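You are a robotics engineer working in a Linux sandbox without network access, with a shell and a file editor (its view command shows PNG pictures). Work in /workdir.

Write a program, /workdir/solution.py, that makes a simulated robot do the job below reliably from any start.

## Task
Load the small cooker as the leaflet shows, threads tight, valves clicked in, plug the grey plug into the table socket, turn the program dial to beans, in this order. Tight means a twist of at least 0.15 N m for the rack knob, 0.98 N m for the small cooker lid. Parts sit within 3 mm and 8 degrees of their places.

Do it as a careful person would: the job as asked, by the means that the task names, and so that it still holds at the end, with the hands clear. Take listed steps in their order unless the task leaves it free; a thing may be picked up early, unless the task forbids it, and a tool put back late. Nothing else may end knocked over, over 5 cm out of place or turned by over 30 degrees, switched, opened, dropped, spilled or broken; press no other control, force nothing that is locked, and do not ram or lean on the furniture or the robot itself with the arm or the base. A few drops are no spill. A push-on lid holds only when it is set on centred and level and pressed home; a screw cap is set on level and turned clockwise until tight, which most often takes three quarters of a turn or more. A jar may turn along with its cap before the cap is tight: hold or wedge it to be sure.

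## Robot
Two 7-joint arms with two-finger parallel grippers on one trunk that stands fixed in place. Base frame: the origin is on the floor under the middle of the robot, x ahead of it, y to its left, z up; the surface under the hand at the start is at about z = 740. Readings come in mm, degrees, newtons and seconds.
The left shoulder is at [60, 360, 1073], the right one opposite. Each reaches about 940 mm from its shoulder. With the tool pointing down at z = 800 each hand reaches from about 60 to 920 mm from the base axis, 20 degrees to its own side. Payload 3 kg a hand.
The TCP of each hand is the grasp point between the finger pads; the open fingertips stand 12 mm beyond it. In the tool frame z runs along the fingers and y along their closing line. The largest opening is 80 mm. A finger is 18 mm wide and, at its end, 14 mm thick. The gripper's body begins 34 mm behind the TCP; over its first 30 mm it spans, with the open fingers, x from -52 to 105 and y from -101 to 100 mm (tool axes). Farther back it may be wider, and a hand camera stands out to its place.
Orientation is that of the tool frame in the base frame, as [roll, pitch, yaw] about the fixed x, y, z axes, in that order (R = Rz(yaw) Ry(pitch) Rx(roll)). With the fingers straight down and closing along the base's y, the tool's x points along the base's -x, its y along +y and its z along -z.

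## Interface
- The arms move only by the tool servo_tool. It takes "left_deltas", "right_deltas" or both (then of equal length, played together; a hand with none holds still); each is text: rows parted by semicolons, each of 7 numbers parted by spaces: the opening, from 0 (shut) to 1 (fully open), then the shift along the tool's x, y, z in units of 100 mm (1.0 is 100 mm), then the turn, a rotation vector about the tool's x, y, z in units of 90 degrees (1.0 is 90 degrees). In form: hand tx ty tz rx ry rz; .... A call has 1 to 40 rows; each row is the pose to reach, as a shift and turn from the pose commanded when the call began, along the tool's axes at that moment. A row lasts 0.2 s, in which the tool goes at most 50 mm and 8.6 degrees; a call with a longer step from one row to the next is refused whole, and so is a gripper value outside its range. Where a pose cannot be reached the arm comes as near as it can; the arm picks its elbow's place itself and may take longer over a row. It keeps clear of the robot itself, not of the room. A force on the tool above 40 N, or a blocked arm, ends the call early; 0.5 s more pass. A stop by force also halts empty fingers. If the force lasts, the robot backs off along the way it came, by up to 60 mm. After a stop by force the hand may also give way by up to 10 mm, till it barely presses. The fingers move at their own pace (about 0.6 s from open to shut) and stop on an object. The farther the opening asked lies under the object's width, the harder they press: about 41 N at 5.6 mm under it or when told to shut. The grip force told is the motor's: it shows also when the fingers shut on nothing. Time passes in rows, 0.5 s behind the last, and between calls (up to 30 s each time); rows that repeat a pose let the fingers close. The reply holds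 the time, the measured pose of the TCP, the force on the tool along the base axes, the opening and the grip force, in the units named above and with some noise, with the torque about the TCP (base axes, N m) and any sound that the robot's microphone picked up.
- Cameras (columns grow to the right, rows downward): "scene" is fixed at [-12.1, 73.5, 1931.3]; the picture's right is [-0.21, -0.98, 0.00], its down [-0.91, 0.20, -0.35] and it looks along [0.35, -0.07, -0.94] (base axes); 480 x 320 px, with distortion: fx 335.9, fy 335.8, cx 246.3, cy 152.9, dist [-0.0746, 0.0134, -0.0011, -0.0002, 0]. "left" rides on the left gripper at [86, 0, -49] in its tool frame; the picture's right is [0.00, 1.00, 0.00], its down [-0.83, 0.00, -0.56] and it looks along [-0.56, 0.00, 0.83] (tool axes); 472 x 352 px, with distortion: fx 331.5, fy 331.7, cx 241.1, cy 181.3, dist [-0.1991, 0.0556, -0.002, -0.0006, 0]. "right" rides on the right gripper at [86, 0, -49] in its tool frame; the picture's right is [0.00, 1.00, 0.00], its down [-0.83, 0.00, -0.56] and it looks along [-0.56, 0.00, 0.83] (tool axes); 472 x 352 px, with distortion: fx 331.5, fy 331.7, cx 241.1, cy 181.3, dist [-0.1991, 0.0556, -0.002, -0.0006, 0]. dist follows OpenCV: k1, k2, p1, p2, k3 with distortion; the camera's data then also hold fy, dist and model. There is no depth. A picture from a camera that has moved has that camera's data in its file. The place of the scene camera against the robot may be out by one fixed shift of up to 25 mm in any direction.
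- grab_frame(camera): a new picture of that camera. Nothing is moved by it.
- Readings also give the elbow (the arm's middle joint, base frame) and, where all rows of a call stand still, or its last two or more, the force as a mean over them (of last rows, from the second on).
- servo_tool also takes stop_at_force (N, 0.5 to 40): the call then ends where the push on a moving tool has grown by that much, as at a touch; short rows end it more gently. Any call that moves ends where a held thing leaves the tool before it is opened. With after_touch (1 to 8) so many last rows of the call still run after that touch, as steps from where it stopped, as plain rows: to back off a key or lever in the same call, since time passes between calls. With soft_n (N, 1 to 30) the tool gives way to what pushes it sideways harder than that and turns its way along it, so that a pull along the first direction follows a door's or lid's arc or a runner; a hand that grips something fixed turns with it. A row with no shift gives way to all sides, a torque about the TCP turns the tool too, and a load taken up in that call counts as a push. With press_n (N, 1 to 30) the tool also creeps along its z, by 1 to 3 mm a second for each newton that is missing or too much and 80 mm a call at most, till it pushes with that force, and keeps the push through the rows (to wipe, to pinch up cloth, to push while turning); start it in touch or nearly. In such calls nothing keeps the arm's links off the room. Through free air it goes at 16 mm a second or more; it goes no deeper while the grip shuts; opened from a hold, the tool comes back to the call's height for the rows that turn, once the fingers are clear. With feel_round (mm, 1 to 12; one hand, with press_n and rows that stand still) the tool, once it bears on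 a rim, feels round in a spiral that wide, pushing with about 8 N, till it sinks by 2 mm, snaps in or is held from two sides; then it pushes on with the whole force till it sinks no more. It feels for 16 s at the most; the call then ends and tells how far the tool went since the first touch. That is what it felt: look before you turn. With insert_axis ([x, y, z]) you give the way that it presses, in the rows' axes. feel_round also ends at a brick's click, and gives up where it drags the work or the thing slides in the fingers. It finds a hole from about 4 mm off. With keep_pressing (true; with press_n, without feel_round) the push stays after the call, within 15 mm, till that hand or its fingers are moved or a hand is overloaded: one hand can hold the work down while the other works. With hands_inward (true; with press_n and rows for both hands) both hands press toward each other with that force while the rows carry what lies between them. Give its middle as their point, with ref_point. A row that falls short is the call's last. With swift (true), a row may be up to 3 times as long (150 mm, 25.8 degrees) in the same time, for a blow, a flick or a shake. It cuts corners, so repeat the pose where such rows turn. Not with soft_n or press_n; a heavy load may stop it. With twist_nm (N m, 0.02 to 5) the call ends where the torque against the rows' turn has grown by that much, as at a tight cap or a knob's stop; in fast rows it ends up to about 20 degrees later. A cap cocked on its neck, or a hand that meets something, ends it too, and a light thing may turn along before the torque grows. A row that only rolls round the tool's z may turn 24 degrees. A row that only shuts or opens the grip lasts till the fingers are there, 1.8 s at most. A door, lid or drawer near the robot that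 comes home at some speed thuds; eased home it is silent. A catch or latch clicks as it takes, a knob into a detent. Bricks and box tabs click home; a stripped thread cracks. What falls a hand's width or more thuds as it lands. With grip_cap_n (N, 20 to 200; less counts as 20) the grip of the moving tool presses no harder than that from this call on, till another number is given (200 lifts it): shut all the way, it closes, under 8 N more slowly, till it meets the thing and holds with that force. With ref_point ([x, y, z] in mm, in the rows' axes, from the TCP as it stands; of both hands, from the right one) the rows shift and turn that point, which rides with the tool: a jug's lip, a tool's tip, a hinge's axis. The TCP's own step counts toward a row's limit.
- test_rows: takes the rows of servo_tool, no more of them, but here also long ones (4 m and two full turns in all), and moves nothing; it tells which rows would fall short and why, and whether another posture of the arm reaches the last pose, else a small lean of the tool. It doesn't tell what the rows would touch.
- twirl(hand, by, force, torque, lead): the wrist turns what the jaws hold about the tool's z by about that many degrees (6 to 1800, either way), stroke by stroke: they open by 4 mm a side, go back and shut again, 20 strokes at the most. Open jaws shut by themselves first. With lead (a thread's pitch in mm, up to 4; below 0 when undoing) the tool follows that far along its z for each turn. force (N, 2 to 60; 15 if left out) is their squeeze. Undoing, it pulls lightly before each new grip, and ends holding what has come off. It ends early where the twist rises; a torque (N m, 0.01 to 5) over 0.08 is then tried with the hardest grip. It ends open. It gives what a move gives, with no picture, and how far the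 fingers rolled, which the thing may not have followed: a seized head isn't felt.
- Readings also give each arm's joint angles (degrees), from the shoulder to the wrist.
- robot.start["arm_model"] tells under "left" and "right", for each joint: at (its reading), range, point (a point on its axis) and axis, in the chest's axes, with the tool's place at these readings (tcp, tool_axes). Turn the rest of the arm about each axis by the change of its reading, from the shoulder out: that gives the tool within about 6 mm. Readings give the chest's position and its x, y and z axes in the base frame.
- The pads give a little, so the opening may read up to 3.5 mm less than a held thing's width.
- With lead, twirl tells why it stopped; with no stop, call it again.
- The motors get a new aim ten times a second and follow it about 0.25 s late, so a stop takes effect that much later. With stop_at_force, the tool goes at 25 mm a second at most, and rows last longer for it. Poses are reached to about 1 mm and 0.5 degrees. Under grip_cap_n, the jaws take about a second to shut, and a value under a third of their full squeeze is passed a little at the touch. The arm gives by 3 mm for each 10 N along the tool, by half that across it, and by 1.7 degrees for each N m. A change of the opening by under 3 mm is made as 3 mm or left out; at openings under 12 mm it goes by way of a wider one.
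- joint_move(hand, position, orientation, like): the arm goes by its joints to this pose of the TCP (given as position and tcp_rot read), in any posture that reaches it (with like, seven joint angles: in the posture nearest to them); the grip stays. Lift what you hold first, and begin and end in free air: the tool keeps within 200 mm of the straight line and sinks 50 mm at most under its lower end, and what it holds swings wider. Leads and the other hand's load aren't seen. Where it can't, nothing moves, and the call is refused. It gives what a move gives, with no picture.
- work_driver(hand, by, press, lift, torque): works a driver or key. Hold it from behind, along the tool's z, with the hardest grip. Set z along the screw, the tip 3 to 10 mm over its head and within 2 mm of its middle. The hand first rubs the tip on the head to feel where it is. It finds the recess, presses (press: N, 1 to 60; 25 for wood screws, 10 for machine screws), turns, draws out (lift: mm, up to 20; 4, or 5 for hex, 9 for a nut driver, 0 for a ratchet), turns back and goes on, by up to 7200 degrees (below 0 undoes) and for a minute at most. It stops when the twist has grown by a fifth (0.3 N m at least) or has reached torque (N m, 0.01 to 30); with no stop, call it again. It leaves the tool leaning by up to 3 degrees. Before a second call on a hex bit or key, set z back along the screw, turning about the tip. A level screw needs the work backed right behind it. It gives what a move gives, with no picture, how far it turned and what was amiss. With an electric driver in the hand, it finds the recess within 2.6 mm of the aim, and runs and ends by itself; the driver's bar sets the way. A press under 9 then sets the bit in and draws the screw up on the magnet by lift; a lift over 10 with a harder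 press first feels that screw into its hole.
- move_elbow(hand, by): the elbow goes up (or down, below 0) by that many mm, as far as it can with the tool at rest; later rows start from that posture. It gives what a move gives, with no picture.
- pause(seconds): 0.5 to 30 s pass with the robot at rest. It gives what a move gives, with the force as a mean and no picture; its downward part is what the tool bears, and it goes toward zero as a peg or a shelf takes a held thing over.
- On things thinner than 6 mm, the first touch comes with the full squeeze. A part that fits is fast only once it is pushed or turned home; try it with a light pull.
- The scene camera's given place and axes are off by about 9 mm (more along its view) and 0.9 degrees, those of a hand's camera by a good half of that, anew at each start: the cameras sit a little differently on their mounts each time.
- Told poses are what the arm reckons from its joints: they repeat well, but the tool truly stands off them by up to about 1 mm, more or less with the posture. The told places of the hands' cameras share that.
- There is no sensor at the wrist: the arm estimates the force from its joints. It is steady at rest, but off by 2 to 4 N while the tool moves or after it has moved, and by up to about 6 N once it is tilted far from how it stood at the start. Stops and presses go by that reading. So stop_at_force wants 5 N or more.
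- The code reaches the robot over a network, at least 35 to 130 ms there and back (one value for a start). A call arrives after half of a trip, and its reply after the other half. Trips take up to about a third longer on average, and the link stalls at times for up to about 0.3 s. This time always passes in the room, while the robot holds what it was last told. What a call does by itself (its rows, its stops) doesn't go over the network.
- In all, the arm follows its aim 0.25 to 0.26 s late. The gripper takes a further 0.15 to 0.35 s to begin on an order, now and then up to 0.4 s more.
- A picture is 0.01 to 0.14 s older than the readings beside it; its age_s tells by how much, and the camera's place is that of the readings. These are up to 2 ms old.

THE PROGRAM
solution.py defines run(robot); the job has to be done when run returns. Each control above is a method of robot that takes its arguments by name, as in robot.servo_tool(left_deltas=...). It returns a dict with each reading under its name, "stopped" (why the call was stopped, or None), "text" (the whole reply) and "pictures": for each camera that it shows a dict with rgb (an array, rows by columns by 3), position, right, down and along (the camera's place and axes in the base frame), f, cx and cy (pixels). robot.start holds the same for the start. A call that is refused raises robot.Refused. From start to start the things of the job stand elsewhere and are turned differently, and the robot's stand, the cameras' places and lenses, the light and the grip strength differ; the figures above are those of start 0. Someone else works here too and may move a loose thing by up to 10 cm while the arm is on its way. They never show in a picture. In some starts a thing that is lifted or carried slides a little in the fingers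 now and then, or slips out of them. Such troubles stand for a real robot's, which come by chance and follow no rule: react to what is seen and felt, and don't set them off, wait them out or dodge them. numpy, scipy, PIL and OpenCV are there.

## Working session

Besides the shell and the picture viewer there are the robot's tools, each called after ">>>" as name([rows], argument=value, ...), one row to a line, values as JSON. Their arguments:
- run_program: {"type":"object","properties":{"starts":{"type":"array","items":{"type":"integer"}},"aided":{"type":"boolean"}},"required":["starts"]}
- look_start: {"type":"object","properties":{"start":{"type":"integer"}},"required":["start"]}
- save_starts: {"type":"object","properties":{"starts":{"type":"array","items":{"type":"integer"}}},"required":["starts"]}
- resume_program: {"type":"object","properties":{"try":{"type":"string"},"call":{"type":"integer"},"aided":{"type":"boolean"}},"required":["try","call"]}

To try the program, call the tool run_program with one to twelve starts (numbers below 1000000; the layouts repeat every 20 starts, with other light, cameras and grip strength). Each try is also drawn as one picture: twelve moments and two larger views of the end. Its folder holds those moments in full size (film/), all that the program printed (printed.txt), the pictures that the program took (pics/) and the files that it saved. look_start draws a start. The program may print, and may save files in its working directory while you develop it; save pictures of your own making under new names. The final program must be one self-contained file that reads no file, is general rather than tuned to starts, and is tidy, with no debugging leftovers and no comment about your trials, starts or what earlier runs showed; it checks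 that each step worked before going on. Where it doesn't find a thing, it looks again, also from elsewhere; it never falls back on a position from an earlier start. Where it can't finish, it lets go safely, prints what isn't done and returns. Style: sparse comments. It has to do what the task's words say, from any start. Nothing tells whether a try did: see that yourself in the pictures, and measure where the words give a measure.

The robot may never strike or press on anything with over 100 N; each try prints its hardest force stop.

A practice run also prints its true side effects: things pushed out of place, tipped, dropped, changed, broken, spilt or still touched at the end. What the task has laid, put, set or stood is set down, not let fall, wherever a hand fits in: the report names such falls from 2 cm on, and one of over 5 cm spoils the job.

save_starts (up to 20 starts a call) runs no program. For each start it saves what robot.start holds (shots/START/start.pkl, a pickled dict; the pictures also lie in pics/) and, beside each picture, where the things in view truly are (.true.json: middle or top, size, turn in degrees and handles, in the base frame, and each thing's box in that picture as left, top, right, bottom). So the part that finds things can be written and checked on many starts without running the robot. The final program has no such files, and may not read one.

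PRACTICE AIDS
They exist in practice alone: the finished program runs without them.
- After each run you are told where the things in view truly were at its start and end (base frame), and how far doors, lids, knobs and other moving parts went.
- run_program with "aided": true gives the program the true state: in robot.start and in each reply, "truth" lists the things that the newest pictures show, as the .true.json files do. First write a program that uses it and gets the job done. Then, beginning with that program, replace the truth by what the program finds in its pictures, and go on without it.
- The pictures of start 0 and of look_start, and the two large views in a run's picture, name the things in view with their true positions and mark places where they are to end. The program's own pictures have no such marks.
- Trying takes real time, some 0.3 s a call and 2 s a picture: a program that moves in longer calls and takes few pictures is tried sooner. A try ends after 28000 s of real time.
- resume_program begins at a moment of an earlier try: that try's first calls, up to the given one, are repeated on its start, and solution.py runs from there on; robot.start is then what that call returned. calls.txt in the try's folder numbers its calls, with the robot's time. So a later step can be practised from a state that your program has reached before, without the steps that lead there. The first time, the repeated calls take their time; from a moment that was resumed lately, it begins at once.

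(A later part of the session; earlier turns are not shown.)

>>> run_program(starts=[1,2,3,5,12,14,16,19], aided=true)

```text
start 1: the program ran to its end; ended at 25 s after 31 calls; force stops 0; side effects: none; picture: runs/009_start1/film.png
truly, at the start (base frame, mm): small inner pot middle [620.0, 240.0, 810.0], turned -93.0 degrees; pan rack middle [376.0, 206.0, 796.0], turned -96.0 degrees; bean pan middle [642.0, 493.0, 761.0], turned 139.0 degrees; rice pan middle [372.0, 478.0, 761.0], turned 114.0 degrees; drip cup middle [351.0, 31.0, 761.0], turned -80.0 degrees; rice spoon middle [470.0, -537.0, 747.0], turned -58.0 degrees; rack knob middle [278.0, 325.0, 751.0], turned 29.0 degrees; small cooker lid middle [401.0, -304.0, 786.0], turned -1.0 degrees; steam valve middle [383.0, -38.0, 752.0], turned -153.0 degrees; grey plug middle [635.0, -444.0, 752.0], turned -90.0 degrees; table socket middle [742.0, -444.0, 787.0], turned -90.0 degrees; program dial middle [413.0, -24.0, 827.0], turned to 0.0 degrees (shut 0.0, open 210.0); small cooker middle [538.0, -26.0, 832.0], turned -90.0 degrees; small cooker cord middle [627.0, -274.0, 748.0]; leaflet middle [828.0, -24.0, 1033.0], turned -90.0 degrees; pin block middle [320.0, -59.0, 748.0], turned -90.0 degrees
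truly, at the end (base frame, mm): small inner pot middle [620.0, 240.0, 810.0], turned -93.0 degrees; pan rack middle [376.0, 206.0, 796.0], turned -96.0 degrees; bean pan middle [642.0, 493.0, 761.0], turned 139.0 degrees; rice pan middle [372.0, 478.0, 761.0], turned 114.0 degrees; drip cup middle [351.0, 31.0, 761.0], turned -80.0 degrees; rice spoon middle [470.0, -537.0, 747.0], turned -58.0 degrees; rack knob middle [278.0, 325.0, 751.0], turned 29.0 degrees; small cooker lid middle [401.0, -304.0, 786.0], turned -1.0 degrees; steam valve middle [383.0, -38.0, 752.0], turned -153.0 degrees; grey plug middle [635.0, -444.0, 752.0], turned -90.0 degrees; table socket middle [742.0, -444.0, 787.0], turned -90.0 degrees; program dial middle [413.0, -24.0, 827.0], turned to 0.0 degrees (shut 0.0, open 210.0); leaflet middle [828.0, -24.0, 1033.0], turned -90.0 degrees; small cooker middle [538.0, -26.0, 832.0], turned -90.0 degrees
truly, parts that move: program dial turns from 0 (shut) to 210 (open) degrees: 0 at the start, 0 to 0 on the way, 0 at the end

start 2: the program ran to its end; ended at 26 s after 31 calls; force stops 0; side effects: none; picture: runs/009_start2/film.png
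truly, at the start (base frame, mm): small inner pot middle [680.0, 189.0, 810.0], turned -93.0 degrees; pan rack middle [451.0, 198.0, 796.0], turned -180.0 degrees; bean pan middle [759.0, 440.0, 761.0], turned -57.0 degrees; rice pan middle [403.0, 422.0, 761.0], turned -149.0 degrees; drip cup middle [421.0, 45.0, 761.0], turned 62.0 degrees; rice spoon middle [562.0, -590.0, 747.0], turned -96.0 degrees; rack knob middle [320.0, 111.0, 751.0], turned 96.0 degrees; small cooker lid middle [432.0, -405.0, 786.0], turned -95.0 degrees; steam valve middle [325.0, -224.0, 752.0], turned -107.0 degrees; grey plug middle [685.0, -494.0, 752.0], turned -90.0 degrees; table socket middle [792.0, -494.0, 787.0], turned -90.0 degrees; program dial middle [463.0, -74.0, 827.0], turned to 0.0 degrees (shut 0.0, open 210.0); small cooker cord middle [677.0, -324.0, 748.0]; small cooker middle [588.0, -76.0, 832.0], turned -90.0 degrees; leaflet middle [878.0, -74.0, 1033.0], turned -90.0 degrees
truly, at the end (base frame, mm): small inner pot middle [680.0, 189.0, 810.0], turned -93.0 degrees; pan rack middle [451.0, 198.0, 796.0], turned -180.0 degrees; bean pan middle [759.0, 440.0, 761.0], turned -57.0 degrees; rice pan middle [403.0, 422.0, 761.0], turned -149.0 degrees; drip cup middle [421.0, 45.0, 761.0], turned 62.0 degrees; rice spoon middle [562.0, -590.0, 747.0], turned -96.0 degrees; rack knob middle [320.0, 111.0, 751.0], turned 96.0 degrees; small cooker lid middle [432.0, -405.0, 786.0], turned -95.0 degrees; grey plug middle [685.0, -494.0, 752.0], turned -90.0 degrees; table socket middle [792.0, -494.0, 787.0], turned -90.0 degrees; leaflet middle [878.0, -74.0, 1033.0], turned -90.0 degrees; small cooker middle [588.0, -76.0, 832.0], turned -90.0 degrees
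truly, parts that move: program dial turns from 0 (shut) to 210 (open) degrees: 0 at the start, 0 to 0 on the way, 0 at the end
#4 short [ 582.6  -74.  1136.3] [575.5, -21.0, 1151.8] [-180.0, -33.2, 180.0] F [-1.8, 0.8, 1.0] M [-0.14, -0.12, -0.08] gap 80.0 0.2 q [ 26.  55.  15.  21.  10. 131.  42.]

start 3: the program ran to its end; ended at 24 s after 31 calls; force stops 0; side effects: none; picture: runs/009_start3/film.png
truly, at the start (base frame, mm): small inner pot middle [569.0, 177.0, 810.0], turned -92.0 degrees; pan rack middle [345.0, 138.0, 796.0], turned 83.0 degrees; bean pan middle [644.0, 431.0, 761.0], turned 59.0 degrees; rice pan middle [339.0, 321.0, 761.0], turned 88.0 degrees; drip cup middle [332.0, -34.0, 761.0], turned 170.0 degrees; rice spoon middle [325.0, -646.0, 747.0], turned -96.0 degrees; rack knob middle [213.0, -151.0, 751.0], turned 106.0 degrees; small cooker lid middle [345.0, -439.0, 786.0], turned -54.0 degrees; steam valve middle [338.0, -178.0, 752.0], turned -167.0 degrees; grey plug middle [585.0, -544.0, 752.0], turned -90.0 degrees; table socket middle [692.0, -544.0, 787.0], turned -90.0 degrees; program dial middle [363.0, -124.0, 827.0], turned to 0.0 degrees (shut 0.0, open 210.0); small cooker cord middle [577.0, -374.0, 748.0]; small cooker middle [488.0, -126.0, 832.0], turned -90.0 degrees; leaflet middle [778.0, -124.0, 1033.0], turned -90.0 degrees; pin block middle [270.0, -159.0, 748.0], turned -90.0 degrees
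truly, at the end (base frame, mm): small inner pot middle [569.0, 177.0, 810.0], turned -92.0 degrees; pan rack middle [345.0, 138.0, 796.0], turned 83.0 degrees; bean pan middle [644.0, 431.0, 761.0], turned 59.0 degrees; rice pan middle [339.0, 321.0, 761.0], turned 88.0 degrees; drip cup middle [332.0, -34.0, 761.0], turned 170.0 degrees; rack knob middle [213.0, -151.0, 751.0], turned 106.0 degrees; small cooker lid middle [345.0, -439.0, 786.0], turned -54.0 degrees; steam valve middle [338.0, -178.0, 752.0], turned -167.0 degrees; grey plug middle [585.0, -544.0, 752.0], turned -90.0 degrees; table socket middle [692.0, -544.0, 787.0], turned -90.0 degrees; program dial middle [363.0, -124.0, 827.0], turned to 0.0 degrees (shut 0.0, open 210.0); leaflet middle [778.0, -124.0, 1033.0], turned -90.0 degrees; small cooker middle [488.0, -126.0, 832.0], turned -90.0 degrees
truly, parts that move: program dial turns from 0 (shut) to 210 (open) degrees: 0 at the start, 0 to 0 on the way, 0 at the end

start 5: the program ran to its end; ended at 24 s after 31 calls; force stops 0; side effects: none; picture: runs/009_start5/film.png
truly, at the start (base frame, mm): small inner pot middle [752.0, 249.0, 810.0], turned -88.0 degrees; pan rack middle [537.0, 251.0, 796.0], turned -6.0 degrees; bean pan middle [681.0, 486.0, 761.0], turned 138.0 degrees; rice pan middle [409.0, 499.0, 761.0], turned -52.0 degrees; drip cup middle [382.0, 110.0, 761.0], turned 23.0 degrees; rice spoon middle [569.0, -526.0, 747.0], turned -82.0 degrees; rack knob middle [459.0, 124.0, 751.0], turned 70.0 degrees; small cooker lid middle [492.0, -335.0, 786.0], turned -79.0 degrees; steam valve middle [474.0, 44.0, 752.0], turned -30.0 degrees; grey plug middle [735.0, -444.0, 752.0],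 turned -90.0 degrees; table socket middle [842.0, -444.0, 787.0], turned -90.0 degrees; program dial middle [513.0, -24.0, 827.0], turned to 0.0 degrees (shut 0.0, open 210.0); small cooker middle [638.0, -26.0, 832.0], turned -90.0 degrees; leaflet middle [928.0, -24.0, 1033.0], turned -90.0 degrees; small cooker cord middle [727.0, -274.0, 748.0]
truly, at the end (base frame, mm): small inner pot middle [752.0, 249.0, 810.0], turned -88.0 degrees; pan rack middle [537.0, 251.0, 796.0], turned -6.0 degrees; bean pan middle [681.0, 486.0, 761.0], turned 138.0 degrees; rice pan middle [409.0, 499.0, 761.0], turned -52.0 degrees; drip cup middle [382.0, 110.0, 761.0], turned 23.0 degrees; rice spoon middle [569.0, -526.0, 747.0], turned -82.0 degrees; rack knob middle [459.0, 124.0, 751.0], turned 70.0 degrees; small cooker lid middle [492.0, -335.0, 786.0], turned -79.0 degrees; steam valve middle [474.0, 44.0, 752.0], turned -30.0 degrees; grey plug middle [735.0, -444.0, 752.0], turned -90.0 degrees; table socket middle [842.0, -444.0, 787.0], turned -90.0 degrees; program dial middle [513.0, -24.0, 827.0], turned to 0.0 degrees (shut 0.0, open 210.0); leaflet middle [928.0, -24.0, 1033.0], turned -90.0 degrees; small cooker middle [638.0, -26.0, 832.0], turned -90.0 degrees; crank nut middle [500.0, 810.0, 751.0], turned 90.0 degrees; thumb nut middle [425.0, 805.0, 749.0], turned 90.0 degrees
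truly, parts that move: program dial turns from 0 (shut) to 210 (open) degrees: 0 at the start, 0 to 0 on the way, 0 at the end
#4 short [ 632.6  -24.  1136.3] [608.7, 59.5, 1167.0] [-179.9, -33.0, -179.8] F [-1.1, -0.5, -2.2] M [-0.05, -0.01, 0.24] gap 80.0 0.0 q [ 19.  50.  14.  27.   7. 132.  34.]
#4 short [ 565.2 -526.  1041.3] [561.6, -496.1, 1072.1] [179.8, -26.1, -179.8] F [1.6, 1.1, -1.5] M [0.01, 0.26, 0.08] gap 80.0 0.0 q [ -7.  11.  -7. 101.  -5.  93. -13.]
#21 short [ 632.6  -24.  1136.3] [620.4, -49.8, 1124.7] [179.3, -32.9, -175.7] F [1.0, 0.3, -2.6] M [0.01, 0.42, 0.1] gap 80.0 0.0 q [ 21.  53.  11.  29.   7. 129.  28.]

start 12: the program ran to its end; ended at 23 s after 31 calls; force stops 0; side effects: none; picture: runs/009_start12/film.png
truly, at the start (base frame, mm): small inner pot middle [740.0, 294.0, 810.0], turned -96.0 degrees; pan rack middle [458.0, 289.0, 796.0], turned -76.0 degrees; bean pan middle [657.0, 516.0, 761.0], turned -94.0 degrees; rice pan middle [445.0, 510.0, 761.0], turned -85.0 degrees; drip cup middle [473.0, -62.0, 761.0], turned -105.0 degrees; rice spoon middle [479.0, -483.0, 747.0], turned -96.0 degrees; rack knob middle [444.0, 45.0, 751.0], turned 20.0 degrees; small cooker lid middle [495.0, -289.0, 786.0], turned -54.0 degrees; steam valve middle [576.0, 249.0, 752.0], turned -168.0 degrees; float valve middle [422.0, 173.0, 747.0], turned -132.0 degrees; grey plug middle [735.0, -394.0, 752.0], turned -90.0 degrees; table socket middle [842.0, -394.0, 787.0], turned -90.0 degrees; program dial middle [513.0, 26.0, 827.0], turned to 0.0 degrees (shut 0.0, open 210.0); small cooker cord middle [727.0, -224.0, 748.0]; small cooker middle [638.0, 24.0, 832.0], turned -90.0 degrees
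truly, at the end (base frame, mm): small inner pot middle [740.0, 294.0, 810.0], turned -96.0 degrees; pan rack middle [458.0, 289.0, 796.0], turned -76.0 degrees; bean pan middle [657.0, 516.0, 761.0], turned -94.0 degrees; rice pan middle [445.0, 510.0, 761.0], turned -85.0 degrees; drip cup middle [473.0, -62.0, 761.0], turned -105.0 degrees; rack knob middle [444.0, 45.0, 751.0], turned 20.0 degrees; small cooker lid middle [495.0, -289.0, 786.0], turned -54.0 degrees; steam valve middle [576.0, 249.0, 752.0], turned -168.0 degrees; table socket middle [842.0, -394.0, 787.0], turned -90.0 degrees; program dial middle [513.0, 26.0, 827.0], turned to 0.0 degrees (shut 0.0, open 210.0); leaflet middle [928.0, 27.0, 1033.0], turned -91.0 degrees; small cooker middle [638.0, 24.0, 832.0], turned -90.0 degrees
truly, parts that move: program dial turns from 0 (shut) to 210 (open) degrees: 0 at the start, 0 to 0 on the way, 0 at the end
#4 short [ 632.6   26.  1136.3] [617.8, 70.0, 1155.1] [179.9, -33.2, -179.9] F [-0.6, -1.8, 1.6] M [0.22, -0.36, -0.13] gap 80.1 0.0 q [ 18.  51.  14.  28.   6. 132.  33.]
#21 short [ 632.6   26.  1136.3] [611.4, -23.5, 1116.1] [179.1, -32.1, -172.3] F [-0.3, -1.0, -0.6] M [0.06, 0.35, 0.03] gap 80.1 0.1 q [ 23.  54.  12.  29.   5. 127.  28.]
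#24 short [610.  516.  971.3] [700.0, 313.8, 1046.1] [-179.9, -10.3, 179.7] F [-0.9, -1.0, 0.1] M [0.0, -0.23, -0.11] gap 80.1 0.0 q [-1. 24.  6. 87. -2. 79.  5.]
#24 short [ 666.7  -52.2 1117.1] [613.7, -26.5, 1114.6] [177.6, -31.0, -165.8] F [-0.8, 0.1, -0.9] M [-0.23, 0.39, 0.06] gap 80.1 0.0 q [ 24.  55.  12.  26.   3. 128.  21.]

start 14: the program ran to its end; ended at 27 s after 31 calls; force stops 0; side effects: none; picture: runs/009_start14/film.png
truly, at the start (base frame, mm): small inner pot middle [572.0, 186.0, 810.0], turned -93.0 degrees; bean pan middle [488.0, 426.0, 761.0], turned 101.0 degrees; rice pan middle [280.0, 431.0, 761.0], turned -170.0 degrees; drip cup middle [371.0, -254.0, 761.0], turned 0.0 degrees; rice spoon middle [397.0, -581.0, 747.0], turned -87.0 degrees; rack knob middle [317.0, -18.0, 751.0], turned 146.0 degrees; small cooker lid middle [365.0, -410.0, 786.0], turned -90.0 degrees; grey plug middle [585.0, -494.0, 752.0], turned -90.0 degrees; table socket middle [692.0, -494.0, 787.0], turned -90.0 degrees; program dial middle [363.0, -74.0, 827.0], turned to 0.0 degrees (shut 0.0, open 210.0); small cooker cord middle [577.0, -324.0, 748.0]; small cooker middle [488.0, -76.0, 832.0], turned -90.0 degrees; leaflet middle [778.0, -74.0, 1033.0], turned -90.0 degrees; pin block middle [270.0, -109.0, 748.0], turned -90.0 degrees
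truly, at the end (base frame, mm): small inner pot middle [572.0, 186.0, 810.0], turned -93.0 degrees; pan rack middle [278.0, 114.0, 796.0], turned 87.0 degrees; bean pan middle [488.0, 426.0, 761.0], turned 101.0 degrees; rice pan middle [280.0, 431.0, 761.0], turned -170.0 degrees; drip cup middle [371.0, -254.0, 761.0], turned 0.0 degrees; rice spoon middle [397.0, -581.0, 747.0], turned -87.0 degrees; rack knob middle [317.0, -18.0, 751.0], turned 146.0 degrees; small cooker lid middle [365.0, -410.0, 786.0], turned -90.0 degrees; steam valve middle [252.0, 225.0, 752.0], turned 68.0 degrees; grey plug middle [585.0, -494.0, 752.0], turned -90.0 degrees; table socket middle [692.0, -494.0, 787.0], turned -90.0 degrees; program dial middle [363.0, -74.0, 827.0], turned to 0.0 degrees (shut 0.0, open 210.0); leaflet middle [778.0, -74.0, 1033.0], turned -90.0 degrees; small cooker middle [488.0, -76.0, 832.0], turned -90.0 degrees; crank nut middle [350.0, 760.0, 751.0], turned 90.0 degrees
truly, parts that move: program dial turns from 0 (shut) to 210 (open) degrees: 0 at the start, 0 to 0 on the way, 0 at the end

start 16: the program ran to its end; ended at 25 s after 31 calls; force stops 0; side effects: none; picture: runs/009_start16/film.png
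truly, at the start (base frame, mm): small inner pot middle [685.0, 215.0, 810.0], turned -95.0 degrees; pan rack middle [371.0, 28.0, 796.0], turned 9.0 degrees; bean pan middle [702.0, 454.0, 761.0], turned 95.0 degrees; rice pan middle [422.0, 369.0, 761.0], turned 11.0 degrees; drip cup middle [333.0, -240.0, 761.0], turned 108.0 degrees; rice spoon middle [482.0, -657.0, 747.0], turned -87.0 degrees; rack knob middle [427.0, 201.0, 751.0], turned -38.0 degrees; small cooker lid middle [437.0, -426.0, 786.0], turned -13.0 degrees; steam valve middle [433.0, 144.0, 752.0], turned 80.0 degrees; grey plug middle [685.0, -544.0, 752.0], turned -90.0 degrees; table socket middle [792.0, -544.0, 787.0], turned -90.0 degrees; program dial middle [463.0, -124.0, 827.0], turned to 0.0 degrees (shut 0.0, open 210.0); small cooker middle [588.0, -126.0, 832.0], turned -90.0 degrees; small cooker cord middle [677.0, -374.0, 748.0]; pin block middle [370.0, -159.0, 748.0], turned -90.0 degrees; leaflet middle [878.0, -124.0, 1033.0], turned -90.0 degrees
truly, at the end (base frame, mm): small inner pot middle [685.0, 215.0, 810.0], turned -95.0 degrees; pan rack middle [371.0, 28.0, 796.0], turned 9.0 degrees; bean pan middle [702.0, 454.0, 761.0], turned 95.0 degrees; rice pan middle [422.0, 369.0, 761.0], turned 11.0 degrees; drip cup middle [333.0, -240.0, 761.0], turned 108.0 degrees; rice spoon middle [482.0, -657.0, 747.0], turned -87.0 degrees; rack knob middle [427.0, 201.0, 751.0], turned -38.0 degrees; small cooker lid middle [437.0, -426.0, 786.0], turned -13.0 degrees; steam valve middle [433.0, 144.0, 752.0], turned 80.0 degrees; grey plug middle [685.0, -544.0, 752.0], turned -90.0 degrees; table socket middle [792.0, -544.0, 787.0], turned -90.0 degrees; program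 dial middle [463.0, -124.0, 827.0], turned to 0.0 degrees (shut 0.0, open 210.0); leaflet middle [878.0, -124.0, 1033.0], turned -90.0 degrees; small cooker middle [588.0, -126.0, 832.0], turned -90.0 degrees
truly, parts that move: program dial turns from 0 (shut) to 210 (open) degrees: 0 at the start, 0 to 0 on the way, 0 at the end
#4 short [ 582.6 -124.  1136.3] [571.5, -17.4, 1164.6] [-180.0, -32.9, 179.9] F [-1.7, 3.6, 1.8] M [-0.35, -0.52, 0.3] gap 80.0 0.0 q [ 26.  48.   9.  32.  14. 127.  40.]
#4 short [ 478.2 -657.  1041.3] [487.4, -607.1, 1071.7] [179.6, -25.7, -180.0] F [0.0, 1.8, 0.7] M [-0.2, -0.03, 0.0] gap 80.0 0.0 q [-16.   5. -10. 110. -10.  89. -24.]

start 19: the program ran to its end; ended at 23 s after 31 calls; force stops 0; side effects: none; picture: runs/009_start19/film.png
truly, at the start (base frame, mm): small inner pot middle [632.0, 288.0, 810.0], turned -93.0 degrees; pan rack middle [407.0, 287.0, 796.0], turned -153.0 degrees; bean pan middle [698.0, 571.0, 761.0], turned 35.0 degrees; rice pan middle [397.0, 501.0, 761.0], turned -93.0 degrees; drip cup middle [322.0, 79.0, 761.0], turned -177.0 degrees; rice spoon middle [515.0, -484.0, 747.0], turned -91.0 degrees; rack knob middle [314.0, -53.0, 751.0], turned 157.0 degrees; small cooker lid middle [445.0, -289.0, 786.0], turned -54.0 degrees; steam valve middle [404.0, 64.0, 752.0], turned 169.0 degrees; float valve middle [430.0, -26.0, 747.0], turned 31.0 degrees; grey plug middle [685.0, -394.0, 752.0], turned -90.0 degrees; table socket middle [792.0, -394.0, 787.0], turned -90.0 degrees; program dial middle [463.0, 26.0, 827.0], turned to 0.0 degrees (shut 0.0, open 210.0); leaflet middle [878.0, 26.0, 1033.0], turned -90.0 degrees; small cooker middle [588.0, 24.0,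 832.0], turned -90.0 degrees; small cooker cord middle [677.0, -224.0, 748.0]
truly, at the end (base frame, mm): small inner pot middle [632.0, 288.0, 810.0], turned -93.0 degrees; pan rack middle [407.0, 287.0, 796.0], turned -153.0 degrees; bean pan middle [698.0, 571.0, 761.0], turned 35.0 degrees; rice pan middle [397.0, 501.0, 761.0], turned -93.0 degrees; drip cup middle [322.0, 79.0, 761.0], turned -177.0 degrees; rack knob middle [314.0, -53.0, 751.0], turned 157.0 degrees; small cooker lid middle [445.0, -289.0, 786.0], turned -54.0 degrees; steam valve middle [404.0, 64.0, 752.0], turned 169.0 degrees; table socket middle [792.0, -394.0, 787.0], turned -90.0 degrees; program dial middle [463.0, 26.0, 827.0], turned to 0.0 degrees (shut 0.0, open 210.0); leaflet middle [878.0, 26.0, 1033.0], turned -90.0 degrees; small cooker middle [588.0, 24.0, 832.0], turned -90.0 degrees
truly, parts that move: program dial turns from 0 (shut) to 210 (open) degrees: 0 at the start, 0 to 0 on the way, 0 at the end
#24 short [651.  571.  971.3] [605.9, 314.8, 1045.9] [-179.7, -10.0, 180.0] F [1.1, 2.3, 1.1] M [-0.27, -0.12, 0.03] gap 79.9 0.2 q [  7.   7.  -3. 112.   1.  71.   4.]
#24 short [ 616.7  -52.2 1117.1] [580.2, 23.9, 1136.3] [180.0, -33.8, 179.9] F [-1.6, 1.3, -0.8] M [0.07, 0.13, 0.04] gap 79.9 0.0 q [ 26.  54.  13.  27.  11. 128.  41.]
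```

```bash
cd /workdir; ls runs
```

```text
002_start1
003_start0
004_start0
005_start0
006_start0
007_start0
008_start0
009_start1
009_start12
009_start14
009_start16
009_start19
009_start2
009_start3
009_start5
```

```bash
cd /workdir; ls; ls dev runs; cat dev/lib1.py
```

```text
dev
pics
runs
shots
solution.py
start0
truth_all.txt
dev:
crop.py
e1.py
e2.py
e3.py
e4.py
e5.py
e6.py
e7.py
fit0.py
kin.py
kin2.py
lib0.py
lib1.py
mont.py
t1.py
t2.py
t3.py
t4.py
t5.py
vis0.py

runs:
002_start1
003_start0
004_start0
005_start0
006_start0
007_start0
008_start0
009_start1
009_start12
009_start14
009_start16
009_start19
009_start2
009_start3
009_start5
import numpy as np, cv2, pickle, time
from scipy.spatial.transform import Rotation as Rot
np.set_printoptions(precision=1,suppress=True,linewidth=200)
CAM_P = np.array([86., 0, -49])
def Rz(a): return Rot.from_euler('z', a, degrees=True).as_matrix()
def Ry(a): return Rot.from_euler('y', a, degrees=True).as_matrix()
def Rx(a): return Rot.from_euler('x', a, degrees=True).as_matrix()
DOWN = np.diag([-1., 1, -1])
def down(yaw=0, pitch=0):
    return Rz(yaw) @ Ry(-pitch) @ DOWN
def A(*a): return np.array(a, float)
class Bot:
    def __init__(s, robot):
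        s.r = robot; s.last = robot.start; s.n = 0
    def call(s, name, **k):
        o = getattr(s.r, name)(**k); s.n += 1
        if 'left_position' in o: s.last = o
        return o
class Hand:
    def __init__(s, bot, name):
        s.b = bot; s.name = name; s.grip = min(1, s.gap / 80) if s.read('gripper_force') < 5 else 0
    def read(s, k): return s.b.last[s.name + '_' + k]
    p = property(lambda s: np.array(s.read('position'), float))
    R = property(lambda s: Rot.from_euler('xyz', s.read('tcp_rot'), degrees=True).as_matrix())
    q = property(lambda s: np.array(s.read('joint angles'), float))
    gap = property(lambda s: s.read('finger_gap'))
    def state(s, tag=''):
        L = s.b.last; extra = [l for l in L['text'].split('\n') if not l.startswith(('left', 'right', 'chest', 'time_s'))]
        print('#%d' % s.b.n, tag, s.read('position'), s.read('tcp_rot'), 'F', s.read('contact_force'), 'M', s.read('moment'), 'gap', s.gap, s.read('gripper_force'), 'q', s.q.round(), *extra)
    def play(s, poses, **k):
        p0, R0 = s.p, s.R
        rows = ';'.join(' '.join('%.5f' % v for v in [s.grip, *(R0.T @ (p - p0) / 100), *(Rot.from_matrix(R0.T @ R).as_rotvec(degrees=True) / 90)]) for p, R in poses)
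        return s.b.call('servo_tool', **{s.name + '_deltas': rows}, **k)
    def move(s, p=None, R=None, g=None, step=40, astep=7, hold=1, **k):
        p0, R0 = s.p, s.R
        p = p0 if p is None else np.array(p, float); R = R0 if R is None else R
        if g is not None: s.grip = g / 80
        w = Rot.from_matrix(R0.T @ R).as_rotvec(degrees=True)
        n = int(max(1, np.ceil(np.linalg.norm(p - p0) / step), np.ceil(np.linalg.norm(w) / astep)))
        if n + hold > 40:
            o = s.move((p + p0) / 2, R0 @ Rot.from_rotvec(w / 2, degrees=True).as_matrix(), g, step, astep, 0, **k)
            return o if o['stopped'] else s.move(p, R, g, step, astep, hold, **k)
        return s.play([(p0 + f * (p - p0), R0 @ Rot.from_rotvec(w * f, degrees=True).as_matrix()) for f in [(i + 1) / n for i in range(n)] + [1] * hold], **k)
    def by(s, d, **k): return s.move(s.p + d, **k)
    def go(s, p, R, **k):
        s.move(p, R, **k); s.move(p, R, hold=2)
    def jaws(s, g, **k): return s.move(g=g, hold=3, **k)
    def snap(s, name=None):
        o = s.b.call('grab_frame', camera=s.name); pic = o['pictures'][s.name]
        if name:
            pickle.dump(dict(pic=pic, pose=(s.p, s.R), gap=s.gap, truth=o.get('truth')), open(name + '.pkl', 'wb'))
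            cv2.imwrite(name + '.png', pic['rgb'][..., ::-1])
        return pic
    def look(s, target, dist, R, name=None):
        s.move(np.array(target, float) - R @ A(-.5627, 0, .8266) * dist - R @ CAM_P, R, hold=2)
        return s.snap(name)
def truth(b, *names):
    for t in b.last.get('truth') or []:
        if any(n in t['name'] for n in names): print('     TRUTH', t['name'], t['centre'], t.get('yaw'), t.get('tilt'), t.get('foot_top_z'), t.get('now', ''))
C = A(490, 26, 0)
```

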